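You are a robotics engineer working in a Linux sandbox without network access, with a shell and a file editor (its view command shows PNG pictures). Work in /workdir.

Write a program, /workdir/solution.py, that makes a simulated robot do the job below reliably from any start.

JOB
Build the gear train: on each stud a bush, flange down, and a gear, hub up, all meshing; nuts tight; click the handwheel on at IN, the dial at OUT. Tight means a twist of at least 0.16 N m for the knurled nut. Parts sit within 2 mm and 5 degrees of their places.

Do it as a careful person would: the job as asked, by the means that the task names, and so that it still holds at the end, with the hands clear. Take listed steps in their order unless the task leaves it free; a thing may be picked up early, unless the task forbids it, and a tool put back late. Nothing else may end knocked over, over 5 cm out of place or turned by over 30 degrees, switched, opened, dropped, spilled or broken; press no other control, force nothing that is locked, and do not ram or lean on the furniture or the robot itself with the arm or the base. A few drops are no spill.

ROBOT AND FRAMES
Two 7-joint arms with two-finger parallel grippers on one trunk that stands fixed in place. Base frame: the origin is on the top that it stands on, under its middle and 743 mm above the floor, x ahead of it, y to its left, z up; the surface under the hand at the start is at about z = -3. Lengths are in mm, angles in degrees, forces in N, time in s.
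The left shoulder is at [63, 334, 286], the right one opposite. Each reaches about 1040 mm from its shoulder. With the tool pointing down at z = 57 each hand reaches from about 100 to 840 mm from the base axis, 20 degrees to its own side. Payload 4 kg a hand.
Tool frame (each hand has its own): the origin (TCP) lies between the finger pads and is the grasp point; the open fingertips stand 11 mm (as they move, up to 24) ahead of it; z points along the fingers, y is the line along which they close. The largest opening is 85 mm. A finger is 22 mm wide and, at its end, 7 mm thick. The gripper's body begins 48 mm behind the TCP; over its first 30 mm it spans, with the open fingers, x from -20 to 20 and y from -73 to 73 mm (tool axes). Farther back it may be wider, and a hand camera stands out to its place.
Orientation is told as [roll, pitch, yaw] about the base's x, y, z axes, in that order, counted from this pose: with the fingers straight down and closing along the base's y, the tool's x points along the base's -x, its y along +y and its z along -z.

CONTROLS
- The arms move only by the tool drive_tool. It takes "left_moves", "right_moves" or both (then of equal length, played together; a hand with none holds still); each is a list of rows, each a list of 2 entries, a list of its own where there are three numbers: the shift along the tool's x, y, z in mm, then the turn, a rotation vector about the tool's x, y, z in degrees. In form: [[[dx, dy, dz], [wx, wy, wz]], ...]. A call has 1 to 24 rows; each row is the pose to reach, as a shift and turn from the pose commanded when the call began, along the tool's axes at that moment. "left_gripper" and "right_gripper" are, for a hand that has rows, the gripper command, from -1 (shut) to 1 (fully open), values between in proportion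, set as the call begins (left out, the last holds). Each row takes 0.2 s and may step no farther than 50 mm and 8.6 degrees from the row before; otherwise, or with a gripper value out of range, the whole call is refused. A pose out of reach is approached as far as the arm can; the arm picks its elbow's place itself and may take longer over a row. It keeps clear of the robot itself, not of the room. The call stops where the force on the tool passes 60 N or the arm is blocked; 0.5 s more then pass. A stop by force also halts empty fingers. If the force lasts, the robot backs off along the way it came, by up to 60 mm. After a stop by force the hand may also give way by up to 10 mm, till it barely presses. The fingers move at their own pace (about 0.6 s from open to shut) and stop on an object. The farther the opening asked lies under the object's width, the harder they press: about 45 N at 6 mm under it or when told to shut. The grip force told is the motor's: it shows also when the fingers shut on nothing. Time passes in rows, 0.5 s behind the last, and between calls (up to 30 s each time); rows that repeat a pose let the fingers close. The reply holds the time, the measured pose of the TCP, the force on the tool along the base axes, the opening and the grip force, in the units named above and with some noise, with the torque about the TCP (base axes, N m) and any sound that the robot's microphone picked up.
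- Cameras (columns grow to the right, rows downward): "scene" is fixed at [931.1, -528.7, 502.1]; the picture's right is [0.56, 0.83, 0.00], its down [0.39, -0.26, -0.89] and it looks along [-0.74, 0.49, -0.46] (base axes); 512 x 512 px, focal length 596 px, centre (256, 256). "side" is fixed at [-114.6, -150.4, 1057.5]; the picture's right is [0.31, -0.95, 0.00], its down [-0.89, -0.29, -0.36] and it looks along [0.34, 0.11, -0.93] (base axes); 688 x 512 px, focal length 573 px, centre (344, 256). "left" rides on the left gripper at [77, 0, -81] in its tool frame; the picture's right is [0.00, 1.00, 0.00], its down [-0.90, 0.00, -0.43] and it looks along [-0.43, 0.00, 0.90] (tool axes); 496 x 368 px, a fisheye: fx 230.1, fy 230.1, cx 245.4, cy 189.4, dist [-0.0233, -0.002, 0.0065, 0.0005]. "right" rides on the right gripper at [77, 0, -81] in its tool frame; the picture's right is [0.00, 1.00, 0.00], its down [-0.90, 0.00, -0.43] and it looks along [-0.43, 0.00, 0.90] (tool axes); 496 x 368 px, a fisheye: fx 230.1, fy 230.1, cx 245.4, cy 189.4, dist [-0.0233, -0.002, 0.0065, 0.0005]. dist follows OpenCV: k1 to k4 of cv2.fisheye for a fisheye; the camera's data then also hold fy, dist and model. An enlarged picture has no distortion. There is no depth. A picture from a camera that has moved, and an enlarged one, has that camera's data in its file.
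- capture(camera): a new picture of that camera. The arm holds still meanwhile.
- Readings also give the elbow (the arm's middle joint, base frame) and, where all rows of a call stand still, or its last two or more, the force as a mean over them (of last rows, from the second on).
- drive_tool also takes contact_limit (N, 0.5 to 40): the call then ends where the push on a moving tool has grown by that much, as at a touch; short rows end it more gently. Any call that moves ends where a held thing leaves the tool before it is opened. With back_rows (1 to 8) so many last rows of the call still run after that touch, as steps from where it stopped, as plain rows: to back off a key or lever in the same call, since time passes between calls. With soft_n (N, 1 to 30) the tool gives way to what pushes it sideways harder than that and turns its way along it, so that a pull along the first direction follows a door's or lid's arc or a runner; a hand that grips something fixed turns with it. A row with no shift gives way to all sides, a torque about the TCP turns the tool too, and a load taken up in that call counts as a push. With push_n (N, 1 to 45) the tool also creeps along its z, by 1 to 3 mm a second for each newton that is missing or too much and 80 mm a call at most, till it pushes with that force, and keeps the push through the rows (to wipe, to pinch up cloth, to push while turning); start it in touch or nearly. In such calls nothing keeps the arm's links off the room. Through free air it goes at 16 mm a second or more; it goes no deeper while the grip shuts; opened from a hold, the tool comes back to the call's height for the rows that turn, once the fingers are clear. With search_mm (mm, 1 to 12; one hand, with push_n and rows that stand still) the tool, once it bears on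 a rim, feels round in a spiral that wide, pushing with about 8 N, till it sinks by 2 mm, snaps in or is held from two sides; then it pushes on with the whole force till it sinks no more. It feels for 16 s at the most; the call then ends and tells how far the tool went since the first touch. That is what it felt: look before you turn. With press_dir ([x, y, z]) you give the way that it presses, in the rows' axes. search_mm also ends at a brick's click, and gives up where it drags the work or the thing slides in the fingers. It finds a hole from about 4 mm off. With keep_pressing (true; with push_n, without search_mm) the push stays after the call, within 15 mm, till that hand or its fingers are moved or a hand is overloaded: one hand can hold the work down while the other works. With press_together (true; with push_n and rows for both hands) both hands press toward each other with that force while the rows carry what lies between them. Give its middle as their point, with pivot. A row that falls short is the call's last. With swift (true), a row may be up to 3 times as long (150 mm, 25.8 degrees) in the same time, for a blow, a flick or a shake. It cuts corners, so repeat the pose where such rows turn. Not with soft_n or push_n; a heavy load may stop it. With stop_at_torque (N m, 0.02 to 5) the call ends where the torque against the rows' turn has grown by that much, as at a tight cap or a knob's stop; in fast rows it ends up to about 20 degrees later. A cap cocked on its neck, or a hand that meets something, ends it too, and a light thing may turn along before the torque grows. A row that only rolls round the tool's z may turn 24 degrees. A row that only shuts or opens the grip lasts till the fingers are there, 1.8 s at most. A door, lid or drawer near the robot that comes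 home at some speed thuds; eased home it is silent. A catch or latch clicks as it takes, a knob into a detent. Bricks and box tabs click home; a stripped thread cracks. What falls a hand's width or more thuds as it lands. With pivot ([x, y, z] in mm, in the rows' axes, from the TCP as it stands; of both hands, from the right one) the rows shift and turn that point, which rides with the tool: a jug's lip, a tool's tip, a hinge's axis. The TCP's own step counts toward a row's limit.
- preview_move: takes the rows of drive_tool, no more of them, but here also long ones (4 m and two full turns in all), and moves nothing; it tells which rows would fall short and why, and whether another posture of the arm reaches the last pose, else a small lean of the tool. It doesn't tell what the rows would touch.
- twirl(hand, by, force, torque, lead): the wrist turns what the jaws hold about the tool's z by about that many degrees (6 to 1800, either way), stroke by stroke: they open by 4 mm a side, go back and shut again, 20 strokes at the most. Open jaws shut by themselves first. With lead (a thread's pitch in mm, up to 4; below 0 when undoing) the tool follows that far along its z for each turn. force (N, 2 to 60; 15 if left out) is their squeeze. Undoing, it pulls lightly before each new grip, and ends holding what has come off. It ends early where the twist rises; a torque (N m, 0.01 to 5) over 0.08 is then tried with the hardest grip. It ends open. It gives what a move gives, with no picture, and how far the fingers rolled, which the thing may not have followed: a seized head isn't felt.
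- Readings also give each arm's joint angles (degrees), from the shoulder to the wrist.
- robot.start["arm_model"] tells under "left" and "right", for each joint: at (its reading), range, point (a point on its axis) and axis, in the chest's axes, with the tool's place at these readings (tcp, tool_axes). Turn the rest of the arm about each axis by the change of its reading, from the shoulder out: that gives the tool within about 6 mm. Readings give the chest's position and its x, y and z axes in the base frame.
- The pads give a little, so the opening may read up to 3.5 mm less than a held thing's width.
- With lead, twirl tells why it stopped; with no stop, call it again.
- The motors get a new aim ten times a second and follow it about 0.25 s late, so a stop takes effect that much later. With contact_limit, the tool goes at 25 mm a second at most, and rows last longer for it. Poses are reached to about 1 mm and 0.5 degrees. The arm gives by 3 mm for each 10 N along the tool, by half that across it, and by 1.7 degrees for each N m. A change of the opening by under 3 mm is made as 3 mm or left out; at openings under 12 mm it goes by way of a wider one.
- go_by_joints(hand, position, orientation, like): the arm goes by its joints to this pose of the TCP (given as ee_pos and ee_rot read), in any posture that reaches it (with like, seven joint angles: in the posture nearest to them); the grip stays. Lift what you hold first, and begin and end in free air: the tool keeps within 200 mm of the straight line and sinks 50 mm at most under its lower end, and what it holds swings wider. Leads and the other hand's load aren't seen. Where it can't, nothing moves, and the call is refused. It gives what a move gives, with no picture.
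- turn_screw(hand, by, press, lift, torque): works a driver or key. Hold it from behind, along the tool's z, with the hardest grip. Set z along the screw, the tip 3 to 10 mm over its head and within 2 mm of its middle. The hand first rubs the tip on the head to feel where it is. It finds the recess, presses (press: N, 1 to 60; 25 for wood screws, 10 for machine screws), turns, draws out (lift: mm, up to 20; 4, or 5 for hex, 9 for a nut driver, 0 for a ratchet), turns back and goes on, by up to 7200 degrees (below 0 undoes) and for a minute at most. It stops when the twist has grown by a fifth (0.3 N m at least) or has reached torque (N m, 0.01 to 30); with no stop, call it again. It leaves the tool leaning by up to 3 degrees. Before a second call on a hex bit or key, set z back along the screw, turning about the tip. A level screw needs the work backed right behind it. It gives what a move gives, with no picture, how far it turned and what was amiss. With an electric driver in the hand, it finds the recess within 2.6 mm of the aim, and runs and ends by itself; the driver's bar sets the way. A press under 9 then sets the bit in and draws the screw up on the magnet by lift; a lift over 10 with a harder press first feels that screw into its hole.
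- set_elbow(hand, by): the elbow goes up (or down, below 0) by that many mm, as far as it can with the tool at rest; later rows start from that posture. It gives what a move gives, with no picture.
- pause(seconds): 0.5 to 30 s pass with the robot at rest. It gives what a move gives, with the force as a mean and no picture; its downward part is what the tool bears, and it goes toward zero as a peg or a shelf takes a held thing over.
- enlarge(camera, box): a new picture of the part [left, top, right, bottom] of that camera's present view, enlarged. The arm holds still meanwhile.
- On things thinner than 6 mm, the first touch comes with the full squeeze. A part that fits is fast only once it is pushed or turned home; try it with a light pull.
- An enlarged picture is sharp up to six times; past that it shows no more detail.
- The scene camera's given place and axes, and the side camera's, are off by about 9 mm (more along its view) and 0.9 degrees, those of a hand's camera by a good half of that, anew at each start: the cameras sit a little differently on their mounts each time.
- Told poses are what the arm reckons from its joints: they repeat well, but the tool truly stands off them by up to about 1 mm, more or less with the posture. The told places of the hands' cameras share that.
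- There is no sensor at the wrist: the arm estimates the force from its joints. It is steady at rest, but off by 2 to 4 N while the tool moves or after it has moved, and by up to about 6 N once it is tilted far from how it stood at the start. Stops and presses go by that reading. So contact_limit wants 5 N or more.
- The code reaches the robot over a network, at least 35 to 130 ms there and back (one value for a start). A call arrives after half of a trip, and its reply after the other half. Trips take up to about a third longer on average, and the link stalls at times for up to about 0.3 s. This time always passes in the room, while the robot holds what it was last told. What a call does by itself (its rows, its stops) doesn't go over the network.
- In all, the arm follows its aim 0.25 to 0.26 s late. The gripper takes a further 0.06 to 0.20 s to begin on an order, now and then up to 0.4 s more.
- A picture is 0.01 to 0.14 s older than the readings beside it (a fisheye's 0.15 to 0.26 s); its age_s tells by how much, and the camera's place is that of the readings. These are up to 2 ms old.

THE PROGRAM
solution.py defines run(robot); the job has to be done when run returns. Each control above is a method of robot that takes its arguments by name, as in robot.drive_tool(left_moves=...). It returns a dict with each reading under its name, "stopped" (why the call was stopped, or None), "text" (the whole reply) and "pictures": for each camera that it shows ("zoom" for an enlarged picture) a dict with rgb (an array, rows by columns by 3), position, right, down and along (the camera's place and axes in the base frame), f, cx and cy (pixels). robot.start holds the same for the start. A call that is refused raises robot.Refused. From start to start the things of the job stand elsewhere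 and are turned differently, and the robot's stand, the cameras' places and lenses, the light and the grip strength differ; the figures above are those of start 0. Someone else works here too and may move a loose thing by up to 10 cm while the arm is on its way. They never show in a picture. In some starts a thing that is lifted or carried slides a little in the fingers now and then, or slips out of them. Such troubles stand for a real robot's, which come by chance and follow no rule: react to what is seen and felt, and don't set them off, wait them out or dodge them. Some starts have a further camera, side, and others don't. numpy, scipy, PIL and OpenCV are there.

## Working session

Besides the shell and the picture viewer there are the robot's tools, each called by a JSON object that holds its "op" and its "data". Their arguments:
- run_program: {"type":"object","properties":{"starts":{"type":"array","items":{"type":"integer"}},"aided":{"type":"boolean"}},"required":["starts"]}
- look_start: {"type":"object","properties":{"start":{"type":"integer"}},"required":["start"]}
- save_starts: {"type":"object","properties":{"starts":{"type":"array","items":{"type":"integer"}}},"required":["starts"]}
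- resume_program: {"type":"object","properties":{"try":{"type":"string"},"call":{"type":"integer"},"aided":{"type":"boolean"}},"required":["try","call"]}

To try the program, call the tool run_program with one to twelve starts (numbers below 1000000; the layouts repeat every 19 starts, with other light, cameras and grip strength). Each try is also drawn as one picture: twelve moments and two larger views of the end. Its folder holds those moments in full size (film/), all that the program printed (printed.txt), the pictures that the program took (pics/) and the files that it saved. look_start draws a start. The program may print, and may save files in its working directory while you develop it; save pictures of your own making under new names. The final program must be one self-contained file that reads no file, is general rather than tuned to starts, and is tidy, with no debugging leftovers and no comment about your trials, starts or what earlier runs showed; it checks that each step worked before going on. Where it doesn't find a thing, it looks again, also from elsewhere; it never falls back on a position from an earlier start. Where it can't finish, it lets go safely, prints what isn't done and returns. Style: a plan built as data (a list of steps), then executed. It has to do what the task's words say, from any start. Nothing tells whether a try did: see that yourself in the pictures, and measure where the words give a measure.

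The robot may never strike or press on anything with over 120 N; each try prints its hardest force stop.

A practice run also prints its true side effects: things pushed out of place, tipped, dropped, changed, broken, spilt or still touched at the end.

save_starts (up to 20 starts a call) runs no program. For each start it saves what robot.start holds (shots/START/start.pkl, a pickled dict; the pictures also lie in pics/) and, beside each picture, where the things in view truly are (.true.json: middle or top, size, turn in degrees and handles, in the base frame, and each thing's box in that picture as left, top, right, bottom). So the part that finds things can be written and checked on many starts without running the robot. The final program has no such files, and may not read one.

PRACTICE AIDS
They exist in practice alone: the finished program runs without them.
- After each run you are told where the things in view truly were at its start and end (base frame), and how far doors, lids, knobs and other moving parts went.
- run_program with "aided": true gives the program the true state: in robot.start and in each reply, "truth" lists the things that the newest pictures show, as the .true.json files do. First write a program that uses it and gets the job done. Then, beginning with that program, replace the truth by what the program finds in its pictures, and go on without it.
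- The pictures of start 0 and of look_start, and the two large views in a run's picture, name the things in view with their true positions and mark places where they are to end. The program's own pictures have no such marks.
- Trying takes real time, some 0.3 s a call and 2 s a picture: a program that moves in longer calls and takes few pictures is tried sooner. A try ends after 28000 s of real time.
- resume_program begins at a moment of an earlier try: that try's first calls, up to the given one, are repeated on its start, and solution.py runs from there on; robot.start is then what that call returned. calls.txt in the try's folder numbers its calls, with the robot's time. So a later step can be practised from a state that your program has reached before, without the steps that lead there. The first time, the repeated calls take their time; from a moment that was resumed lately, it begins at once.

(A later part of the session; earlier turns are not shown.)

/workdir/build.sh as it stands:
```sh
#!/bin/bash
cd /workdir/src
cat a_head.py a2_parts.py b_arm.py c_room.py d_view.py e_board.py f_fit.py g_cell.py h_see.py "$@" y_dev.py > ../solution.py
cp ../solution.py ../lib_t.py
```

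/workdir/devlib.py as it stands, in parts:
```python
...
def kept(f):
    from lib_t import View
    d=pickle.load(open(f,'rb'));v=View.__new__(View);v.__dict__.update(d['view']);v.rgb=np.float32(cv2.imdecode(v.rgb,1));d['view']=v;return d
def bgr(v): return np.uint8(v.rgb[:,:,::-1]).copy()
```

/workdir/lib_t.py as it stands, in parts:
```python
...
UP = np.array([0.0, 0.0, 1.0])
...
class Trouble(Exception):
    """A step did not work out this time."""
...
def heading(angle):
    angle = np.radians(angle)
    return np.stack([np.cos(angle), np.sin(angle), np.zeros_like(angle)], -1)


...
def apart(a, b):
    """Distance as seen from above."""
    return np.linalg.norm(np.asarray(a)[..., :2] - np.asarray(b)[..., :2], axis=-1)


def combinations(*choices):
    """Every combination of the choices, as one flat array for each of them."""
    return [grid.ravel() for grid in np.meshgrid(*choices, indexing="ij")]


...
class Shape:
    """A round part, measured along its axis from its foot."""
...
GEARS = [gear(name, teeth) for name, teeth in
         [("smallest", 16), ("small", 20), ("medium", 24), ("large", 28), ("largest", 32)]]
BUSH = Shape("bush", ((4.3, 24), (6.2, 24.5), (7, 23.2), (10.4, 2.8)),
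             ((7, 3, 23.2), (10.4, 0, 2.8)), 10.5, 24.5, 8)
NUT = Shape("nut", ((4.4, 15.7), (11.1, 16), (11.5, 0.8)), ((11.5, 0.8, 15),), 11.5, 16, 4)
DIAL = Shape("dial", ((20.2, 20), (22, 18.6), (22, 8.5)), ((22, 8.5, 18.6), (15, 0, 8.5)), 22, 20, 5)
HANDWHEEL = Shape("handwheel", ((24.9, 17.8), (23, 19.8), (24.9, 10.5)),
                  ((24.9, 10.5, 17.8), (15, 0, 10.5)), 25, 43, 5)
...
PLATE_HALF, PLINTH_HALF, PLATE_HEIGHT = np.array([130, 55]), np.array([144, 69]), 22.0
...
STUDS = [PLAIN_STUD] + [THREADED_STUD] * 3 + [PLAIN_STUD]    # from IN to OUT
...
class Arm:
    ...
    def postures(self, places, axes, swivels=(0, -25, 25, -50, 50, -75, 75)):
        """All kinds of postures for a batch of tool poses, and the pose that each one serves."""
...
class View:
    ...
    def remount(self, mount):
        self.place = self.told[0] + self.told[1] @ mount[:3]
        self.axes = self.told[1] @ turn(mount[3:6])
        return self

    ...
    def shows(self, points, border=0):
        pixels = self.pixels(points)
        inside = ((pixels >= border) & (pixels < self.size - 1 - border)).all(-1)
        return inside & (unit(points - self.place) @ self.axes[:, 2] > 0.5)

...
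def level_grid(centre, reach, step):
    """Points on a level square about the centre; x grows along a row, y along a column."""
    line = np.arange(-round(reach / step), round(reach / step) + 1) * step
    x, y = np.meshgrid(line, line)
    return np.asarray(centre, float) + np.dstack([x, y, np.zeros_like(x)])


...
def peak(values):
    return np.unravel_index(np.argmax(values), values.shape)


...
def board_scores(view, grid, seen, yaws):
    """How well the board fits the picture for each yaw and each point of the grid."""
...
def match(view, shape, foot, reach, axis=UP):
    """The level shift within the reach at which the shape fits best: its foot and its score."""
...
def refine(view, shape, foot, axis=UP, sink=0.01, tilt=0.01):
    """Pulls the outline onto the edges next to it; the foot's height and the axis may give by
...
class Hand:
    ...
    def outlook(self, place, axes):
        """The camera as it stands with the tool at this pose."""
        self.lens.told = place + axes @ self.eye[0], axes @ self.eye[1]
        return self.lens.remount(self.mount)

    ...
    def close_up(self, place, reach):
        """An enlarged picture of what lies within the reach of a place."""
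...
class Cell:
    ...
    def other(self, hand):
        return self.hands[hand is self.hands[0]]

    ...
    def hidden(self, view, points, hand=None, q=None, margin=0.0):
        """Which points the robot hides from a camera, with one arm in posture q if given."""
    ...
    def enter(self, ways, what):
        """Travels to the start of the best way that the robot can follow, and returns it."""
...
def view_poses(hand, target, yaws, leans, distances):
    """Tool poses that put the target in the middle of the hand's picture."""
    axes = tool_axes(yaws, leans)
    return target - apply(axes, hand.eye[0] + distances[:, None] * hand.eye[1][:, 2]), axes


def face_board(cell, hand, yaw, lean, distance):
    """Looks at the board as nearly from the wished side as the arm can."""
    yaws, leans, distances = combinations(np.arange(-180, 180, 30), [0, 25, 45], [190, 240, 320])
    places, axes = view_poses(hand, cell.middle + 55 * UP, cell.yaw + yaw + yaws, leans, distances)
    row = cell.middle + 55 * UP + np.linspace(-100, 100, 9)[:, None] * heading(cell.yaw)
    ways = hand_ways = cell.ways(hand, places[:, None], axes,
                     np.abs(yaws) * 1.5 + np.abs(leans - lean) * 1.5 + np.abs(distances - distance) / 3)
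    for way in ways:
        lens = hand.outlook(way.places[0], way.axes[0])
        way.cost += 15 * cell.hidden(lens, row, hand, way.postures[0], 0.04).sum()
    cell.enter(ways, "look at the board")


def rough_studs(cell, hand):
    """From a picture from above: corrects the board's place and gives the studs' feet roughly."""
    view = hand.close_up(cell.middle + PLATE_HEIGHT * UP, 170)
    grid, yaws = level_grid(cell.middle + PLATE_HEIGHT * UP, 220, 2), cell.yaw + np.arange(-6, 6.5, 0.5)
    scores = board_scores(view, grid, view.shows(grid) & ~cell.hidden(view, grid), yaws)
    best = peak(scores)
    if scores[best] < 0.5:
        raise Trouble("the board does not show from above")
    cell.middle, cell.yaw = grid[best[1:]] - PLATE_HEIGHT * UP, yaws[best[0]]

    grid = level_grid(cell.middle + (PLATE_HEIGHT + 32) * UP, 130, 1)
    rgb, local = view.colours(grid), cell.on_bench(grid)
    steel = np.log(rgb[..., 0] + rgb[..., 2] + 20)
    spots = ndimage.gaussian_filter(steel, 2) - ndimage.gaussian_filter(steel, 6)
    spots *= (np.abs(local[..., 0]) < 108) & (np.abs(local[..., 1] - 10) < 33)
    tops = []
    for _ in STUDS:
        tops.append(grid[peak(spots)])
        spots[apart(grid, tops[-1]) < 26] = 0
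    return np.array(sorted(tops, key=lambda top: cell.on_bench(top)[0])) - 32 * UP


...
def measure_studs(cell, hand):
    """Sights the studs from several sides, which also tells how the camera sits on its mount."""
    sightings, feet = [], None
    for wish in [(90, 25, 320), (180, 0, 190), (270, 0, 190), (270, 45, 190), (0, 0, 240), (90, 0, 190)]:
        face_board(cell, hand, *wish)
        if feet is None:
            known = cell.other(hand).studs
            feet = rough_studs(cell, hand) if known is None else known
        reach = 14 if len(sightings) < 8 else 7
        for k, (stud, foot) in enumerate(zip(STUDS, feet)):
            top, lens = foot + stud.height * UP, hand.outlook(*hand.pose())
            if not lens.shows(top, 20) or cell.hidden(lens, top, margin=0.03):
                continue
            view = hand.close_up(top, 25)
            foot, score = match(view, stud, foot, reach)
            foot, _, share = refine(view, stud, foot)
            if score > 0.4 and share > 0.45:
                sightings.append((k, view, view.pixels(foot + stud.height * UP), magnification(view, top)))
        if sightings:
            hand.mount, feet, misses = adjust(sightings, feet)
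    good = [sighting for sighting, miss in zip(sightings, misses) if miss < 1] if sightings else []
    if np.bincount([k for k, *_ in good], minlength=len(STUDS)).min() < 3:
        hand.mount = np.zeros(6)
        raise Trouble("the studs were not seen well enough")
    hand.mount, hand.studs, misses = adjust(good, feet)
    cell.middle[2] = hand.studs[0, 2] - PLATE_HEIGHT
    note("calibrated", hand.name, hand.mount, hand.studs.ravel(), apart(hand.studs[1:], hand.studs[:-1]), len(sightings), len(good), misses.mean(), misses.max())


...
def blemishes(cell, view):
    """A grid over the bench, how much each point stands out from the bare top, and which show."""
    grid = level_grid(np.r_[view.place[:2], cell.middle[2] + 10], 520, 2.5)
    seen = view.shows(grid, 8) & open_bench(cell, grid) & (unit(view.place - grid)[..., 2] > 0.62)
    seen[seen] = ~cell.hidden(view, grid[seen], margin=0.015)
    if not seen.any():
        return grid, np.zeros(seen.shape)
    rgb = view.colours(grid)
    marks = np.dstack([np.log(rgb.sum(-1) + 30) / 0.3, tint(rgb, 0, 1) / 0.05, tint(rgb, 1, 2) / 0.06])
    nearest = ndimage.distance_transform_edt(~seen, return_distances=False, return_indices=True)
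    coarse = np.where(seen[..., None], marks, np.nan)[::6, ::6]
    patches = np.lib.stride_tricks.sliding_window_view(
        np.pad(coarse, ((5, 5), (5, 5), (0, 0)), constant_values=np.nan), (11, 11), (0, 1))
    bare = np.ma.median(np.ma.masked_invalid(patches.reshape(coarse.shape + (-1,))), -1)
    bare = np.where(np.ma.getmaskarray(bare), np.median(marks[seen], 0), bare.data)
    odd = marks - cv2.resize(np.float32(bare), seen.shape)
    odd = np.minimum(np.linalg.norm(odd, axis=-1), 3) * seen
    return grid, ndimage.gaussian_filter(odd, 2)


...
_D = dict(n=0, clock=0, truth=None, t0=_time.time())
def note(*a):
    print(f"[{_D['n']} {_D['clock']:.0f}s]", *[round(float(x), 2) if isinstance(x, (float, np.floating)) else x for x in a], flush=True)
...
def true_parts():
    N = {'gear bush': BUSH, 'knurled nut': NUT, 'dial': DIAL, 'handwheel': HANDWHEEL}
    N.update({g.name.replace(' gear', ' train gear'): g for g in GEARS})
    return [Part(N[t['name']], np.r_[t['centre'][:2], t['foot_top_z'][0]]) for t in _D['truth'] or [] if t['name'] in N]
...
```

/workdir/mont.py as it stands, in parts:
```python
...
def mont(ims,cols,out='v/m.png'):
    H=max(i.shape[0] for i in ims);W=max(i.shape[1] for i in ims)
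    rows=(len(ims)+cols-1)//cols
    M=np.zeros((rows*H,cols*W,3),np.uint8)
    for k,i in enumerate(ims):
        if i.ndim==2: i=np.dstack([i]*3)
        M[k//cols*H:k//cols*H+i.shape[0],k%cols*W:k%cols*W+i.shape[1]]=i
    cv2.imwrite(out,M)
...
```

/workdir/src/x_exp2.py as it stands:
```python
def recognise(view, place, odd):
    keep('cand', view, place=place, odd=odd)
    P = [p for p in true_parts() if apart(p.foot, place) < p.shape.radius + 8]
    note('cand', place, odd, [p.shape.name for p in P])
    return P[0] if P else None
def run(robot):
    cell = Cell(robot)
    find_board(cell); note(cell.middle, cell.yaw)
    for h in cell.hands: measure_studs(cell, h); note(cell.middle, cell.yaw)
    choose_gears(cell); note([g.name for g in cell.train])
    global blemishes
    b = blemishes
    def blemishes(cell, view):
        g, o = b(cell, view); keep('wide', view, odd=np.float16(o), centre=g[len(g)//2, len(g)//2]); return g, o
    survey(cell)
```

View /workdir/v/m.png

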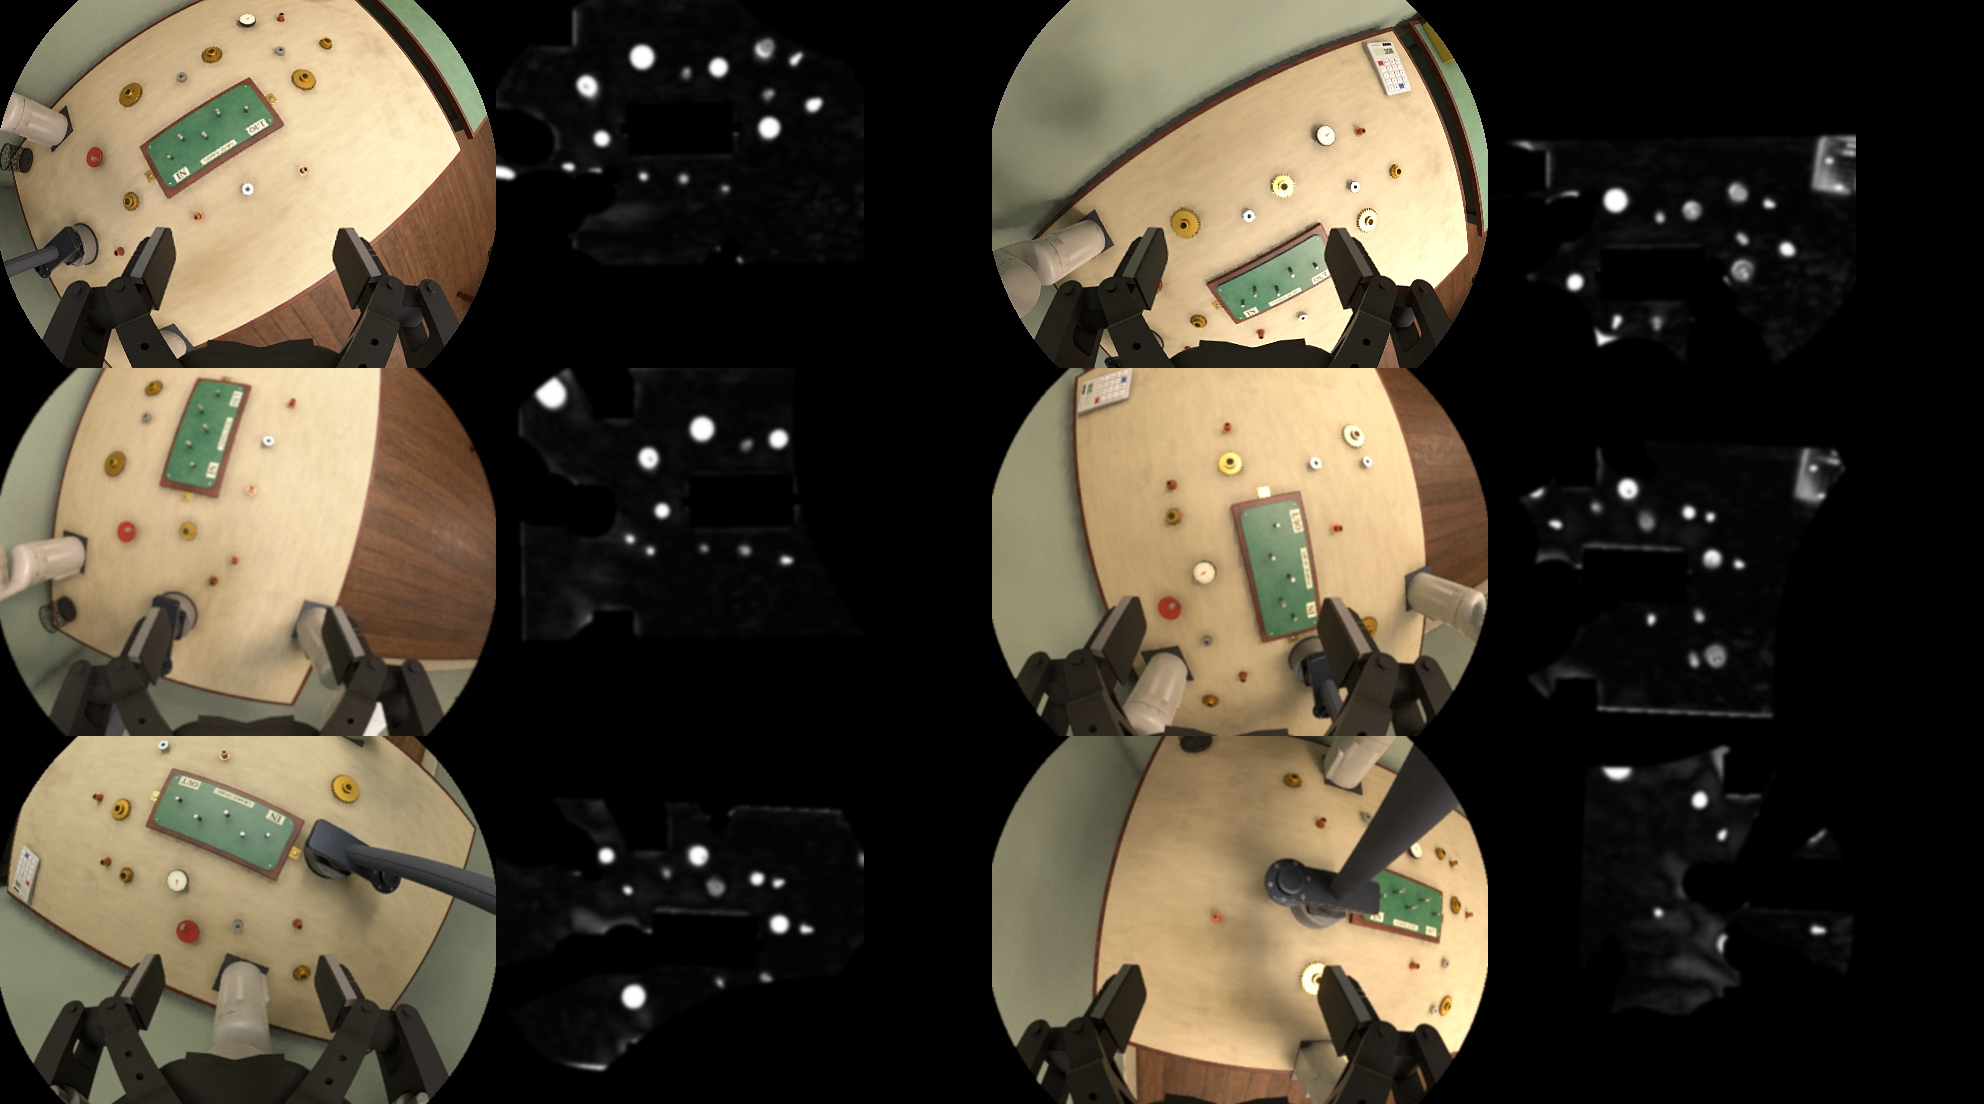

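```bash
cd /workdir; python3 - <<'E'
s=open('src/h_see.py').read()
a=s.index('def face_board'); b=s.index('    grid = level_grid(cell.middle + (PLATE_HEIGHT + 32)')
s=s[:a]+'''def variety(turns):
    """How much a set of tool orientations differs, in its three main directions."""
    offsets = np.vstack(turns - np.mean(turns, 0))
    return np.linalg.eigvalsh(offsets.T @ offsets)


def face_board(cell, hand, earlier, distance):
    """Looks at the board: first from above, then from where it differs most from earlier looks."""
    yaws, leans, distances = combinations(np.arange(0, 360, 30), [0, 25, 50], [190, 240, 320])
    places, axes = view_poses(hand, cell.middle + 55 * UP, cell.yaw + yaws, leans, distances)
    costs = np.abs(distances - distance) / 2
    if earlier:
        costs -= [150 * np.log(variety(earlier + [one]) + 0.03) @ [1, 0.3, 0.3] for one in axes]
    else:
        costs += 2 * np.abs(leans - 25) + 80 * np.abs(heading(yaws)[:, 0])
    row = cell.middle + 55 * UP + np.linspace(-100, 100, 9)[:, None] * heading(cell.yaw)
    ways = cell.ways(hand, places[:, None], axes, costs)
    for way in ways:
        lens = hand.outlook(way.places[0], way.axes[0])
        way.cost += 15 * cell.hidden(lens, row, hand, way.postures[0], 0.04).sum()
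    return cell.enter(ways, "look at the board").axes[0]


def square_up(cell, view):
    """Corrects the board's place by a picture from above."""
    grid, yaws = level_grid(cell.middle + PLATE_HEIGHT * UP, 220, 2), cell.yaw + np.arange(-6, 6.5, 0.5)
    scores = board_scores(view, grid, view.shows(grid), yaws)
    best = peak(scores)
    if scores[best] < 0.5:
        raise Trouble("the board does not show from above")
    cell.middle, cell.yaw = grid[best[1:]] - PLATE_HEIGHT * UP, yaws[best[0]]


def rough_studs(cell, view):
    """The studs' feet, from the brightest spots of steel on the plate."""
'''+s[b:]
a=s.index('    sightings, feet = [], None'); b=s.index('        reach = 14 if')
s=s[:a]+'''    sightings, sides = [], []
    for distance in (320, 190, 190, 240, 190, 190):
        sides.append(face_board(cell, hand, sides, distance))
        if len(sides) == 1:
            overview = hand.close_up(cell.middle + PLATE_HEIGHT * UP, 170)
            square_up(cell, overview)
            known = cell.other(hand).studs
            feet = rough_studs(cell, overview) if known is None else known
'''+s[b:]
s=s.replace('''minlength=len(STUDS)).min() < 3:''','''minlength=len(STUDS)).min() < 3 or variety(sides)[0] < 0.15:''')
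s=s.replace('''    note("calibrated",''','''    square_up(cell, overview.remount(hand.mount))
    note("calibrated", variety(sides),''')
s=s.replace('''    nearest = ndimage.distance_transform_edt(~seen, return_distances=False, return_indices=True)
''','')
open('src/h_see.py','w').write(s)
E
cat > t_cand.py <<'E'
from devlib import *
import lib_t
from lib_t import *
import glob,sys,time
HUB=Shape('hub',GEARS[0].rings[:3],GEARS[0].drums[:1])
ims=[]
for f in sorted(glob.glob('runs/007_*/cand*.pkl')):
    d=kept(f);lib_t._D['truth']=d['truth'];v=d['view']
    P=[p for p in true_parts() if apart(p.foot,d['place'])<p.shape.radius+8]
    t=time.time()
    r=[match(v,s,d['place'],20) for s in (BUSH,NUT,DIAL,HANDWHEEL,*GEARS)]
    sc=np.array([x[1] for x in r])
    if P or sc.max()>.3:
        k=sc.argmax();s=(BUSH,NUT,DIAL,HANDWHEEL,*GEARS)[k];p,_,q=refine(v,s,r[k][0])
        print(len(ims),P[0].shape.name if P else None,sc,s.name,round(q,2),round(time.time()-t,2))
        im=bgr(v)
        ims.append(cv2.resize(im[98:398,98:398],(200,200)))
mont(ims,8)
E
./build.sh x_exp2.py; python3 t_cand.py
```

```text
0 large gear [0.37 0.39 0.24 0.23 0.65 0.54 0.51 0.59 0.53] smallest gear 0.63 0.62
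1 largest gear [0.41 0.47 0.26 0.24 0.71 0.63 0.6  0.59 0.65] smallest gear 0.68 0.51
2 medium gear [0.36 0.4  0.26 0.34 0.69 0.61 0.64 0.6  0.61] smallest gear 0.61 0.45
3 small gear [0.34 0.41 0.3  0.21 0.57 0.56 0.56 0.53 0.49] smallest gear 0.59 0.51
4 smallest gear [0.42 0.46 0.35 0.28 0.76 0.7  0.7  0.7  0.65] smallest gear 0.78 0.33
5 handwheel [0.45 0.27 0.4  0.76 0.26 0.21 0.24 0.22 0.21] handwheel 0.58 0.4
6 bush [0.84 0.38 0.19 0.14 0.42 0.4  0.4  0.38 0.39] bush 0.76 0.42
7 bush [0.83 0.43 0.22 0.17 0.36 0.35 0.32 0.34 0.34] bush 0.75 0.54
8 dial [0.35 0.27 0.86 0.59 0.3  0.27 0.32 0.26 0.26] dial 0.64 0.48
9 bush [0.93 0.68 0.13 0.12 0.45 0.41 0.41 0.41 0.41] bush 0.68 0.67
10 nut [0.37 0.89 0.17 0.14 0.41 0.32 0.3  0.3  0.3 ] nut 0.84 0.56
11 bush [0.94 0.58 0.14 0.12 0.41 0.37 0.36 0.36 0.36] bush 0.66 0.56
12 nut [0.36 0.8  0.19 0.15 0.47 0.39 0.35 0.32 0.32] nut 0.78 0.45
13 nut [0.33 0.78 0.18 0.14 0.43 0.33 0.3  0.28 0.28] nut 0.81 0.52
14 None [0.42 0.41 0.27 0.28 0.38 0.4  0.36 0.34 0.33] bush 0.31 0.33
15 None [0.34 0.3  0.26 0.26 0.35 0.34 0.36 0.36 0.33] large gear 0.22 0.33
16 None [0.43 0.38 0.3  0.24 0.42 0.39 0.39 0.37 0.38] bush 0.37 0.22
17 None [0.37 0.36 0.32 0.32 0.32 0.31 0.31 0.33 0.3 ] bush 0.27 0.34
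18 None [0.24 0.26 0.29 0.26 0.33 0.28 0.32 0.31 0.28] smallest gear 0.32 0.33
19 None [0.34 0.16 0.17 0.17 0.36 0.34 0.36 0.36 0.33] medium gear 0.22 0.31
20 None [0.36 0.34 0.25 0.26 0.34 0.29 0.33 0.32 0.34] bush 0.3 0.35
21 None [0.39 0.36 0.21 0.26 0.31 0.31 0.29 0.31 0.27] bush 0.26 0.27
22 None [0.47 0.3  0.19 0.23 0.35 0.32 0.35 0.29 0.32] bush 0.38 0.3
23 None [0.23 0.23 0.31 0.3  0.21 0.21 0.22 0.2  0.2 ] dial 0.32 0.28
24 None [0.29 0.31 0.29 0.27 0.28 0.25 0.22 0.23 0.23] nut 0.4 0.27
25 None [0.28 0.3  0.31 0.29 0.24 0.21 0.19 0.2  0.21] dial 0.28 0.25
26 None [0.27 0.29 0.27 0.31 0.25 0.21 0.24 0.2  0.21] handwheel 0.24 0.27
27 bush [0.85 0.64 0.13 0.11 0.41 0.38 0.38 0.38 0.37] bush 0.64 0.58
28 None [0.24 0.29 0.31 0.3  0.25 0.22 0.21 0.2  0.2 ] dial 0.31 0.25
29 handwheel [0.37 0.27 0.33 0.72 0.23 0.2  0.17 0.19 0.16] handwheel 0.49 0.57
30 smallest gear [0.39 0.38 0.21 0.16 0.64 0.56 0.54 0.5  0.5 ] smallest gear 0.66 0.53
31 medium gear [0.46 0.64 0.24 0.21 0.87 0.72 0.85 0.69 0.73] smallest gear 0.64 0.54
32 bush [0.79 0.35 0.17 0.14 0.35 0.33 0.31 0.31 0.32] bush 0.67 0.54
33 bush [0.88 0.45 0.13 0.11 0.31 0.29 0.28 0.27 0.27] bush 0.74 0.56
34 bush [0.8  0.53 0.12 0.11 0.36 0.35 0.33 0.33 0.33] bush 0.73 0.61
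35 bush [0.89 0.41 0.14 0.12 0.28 0.24 0.25 0.24 0.24] bush 0.73 0.53
36 small gear [0.41 0.44 0.33 0.37 0.62 0.6  0.58 0.56 0.56] smallest gear 0.55 0.44
37 None [0.36 0.37 0.26 0.23 0.46 0.44 0.45 0.43 0.39] smallest gear 0.31 0.23
38 None [0.33 0.3  0.23 0.3  0.35 0.35 0.36 0.32 0.29] medium gear 0.25 0.35
39 nut [0.35 0.8  0.16 0.14 0.46 0.38 0.34 0.33 0.33] nut 0.77 0.62
40 nut [0.38 0.87 0.21 0.22 0.53 0.44 0.4  0.38 0.38] nut 0.8 0.47
41 nut [0.27 0.73 0.15 0.12 0.38 0.3  0.29 0.28 0.28] nut 0.76 0.54
42 None [0.3  0.34 0.29 0.3  0.3  0.3  0.33 0.29 0.27] nut 0.28 0.34
43 None [0.45 0.29 0.25 0.23 0.43 0.4  0.4  0.42 0.41] bush 0.35 0.24
44 large gear [0.6  0.65 0.29 0.25 0.76 0.67 0.58 0.71 0.54] smallest gear 0.47 0.5
45 None [0.31 0.27 0.2  0.24 0.34 0.34 0.35 0.31 0.28] medium gear 0.28 0.34
46 dial [0.33 0.28 0.95 0.51 0.28 0.25 0.24 0.24 0.24] dial 0.8 0.55
47 None [0.36 0.32 0.22 0.26 0.43 0.41 0.42 0.41 0.35] smallest gear 0.24 0.22
48 None [0.32 0.19 0.3  0.27 0.31 0.28 0.29 0.24 0.21] bush 0.29 0.33
49 largest gear [0.47 0.61 0.25 0.24 0.76 0.67 0.62 0.62 0.57] smallest gear 0.55 0.48
50 None [0.8  0.31 0.18 0.15 0.41 0.41 0.37 0.36 0.37] bush 0.59 0.35
51 None [0.24 0.32 0.3  0.33 0.35 0.3  0.3  0.3  0.27] smallest gear 0.43 0.21
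52 None [0.4  0.86 0.19 0.17 0.48 0.4  0.35 0.34 0.34] nut 0.77 0.48
53 None [0.39 0.61 0.19 0.19 0.35 0.29 0.31 0.27 0.27] nut 0.42 0.57
54 None [0.77 0.31 0.13 0.12 0.38 0.37 0.33 0.35 0.36] bush 0.63 0.6
55 None [0.25 0.2  0.24 0.33 0.23 0.21 0.22 0.23 0.2 ] handwheel 0.2 0.65
56 None [0.21 0.16 0.34 0.18 0.22 0.26 0.26 0.23 0.2 ] dial 0.16 0.56
57 bush [0.85 0.71 0.11 0.1  0.4  0.37 0.38 0.38 0.38] bush 0.76 0.5
58 None [0.25 0.29 0.36 0.35 0.23 0.22 0.21 0.19 0.17] dial 0.23 0.47
59 None [0.45 0.35 0.16 0.15 0.38 0.37 0.37 0.34 0.34] bush 0.48 0.35
```

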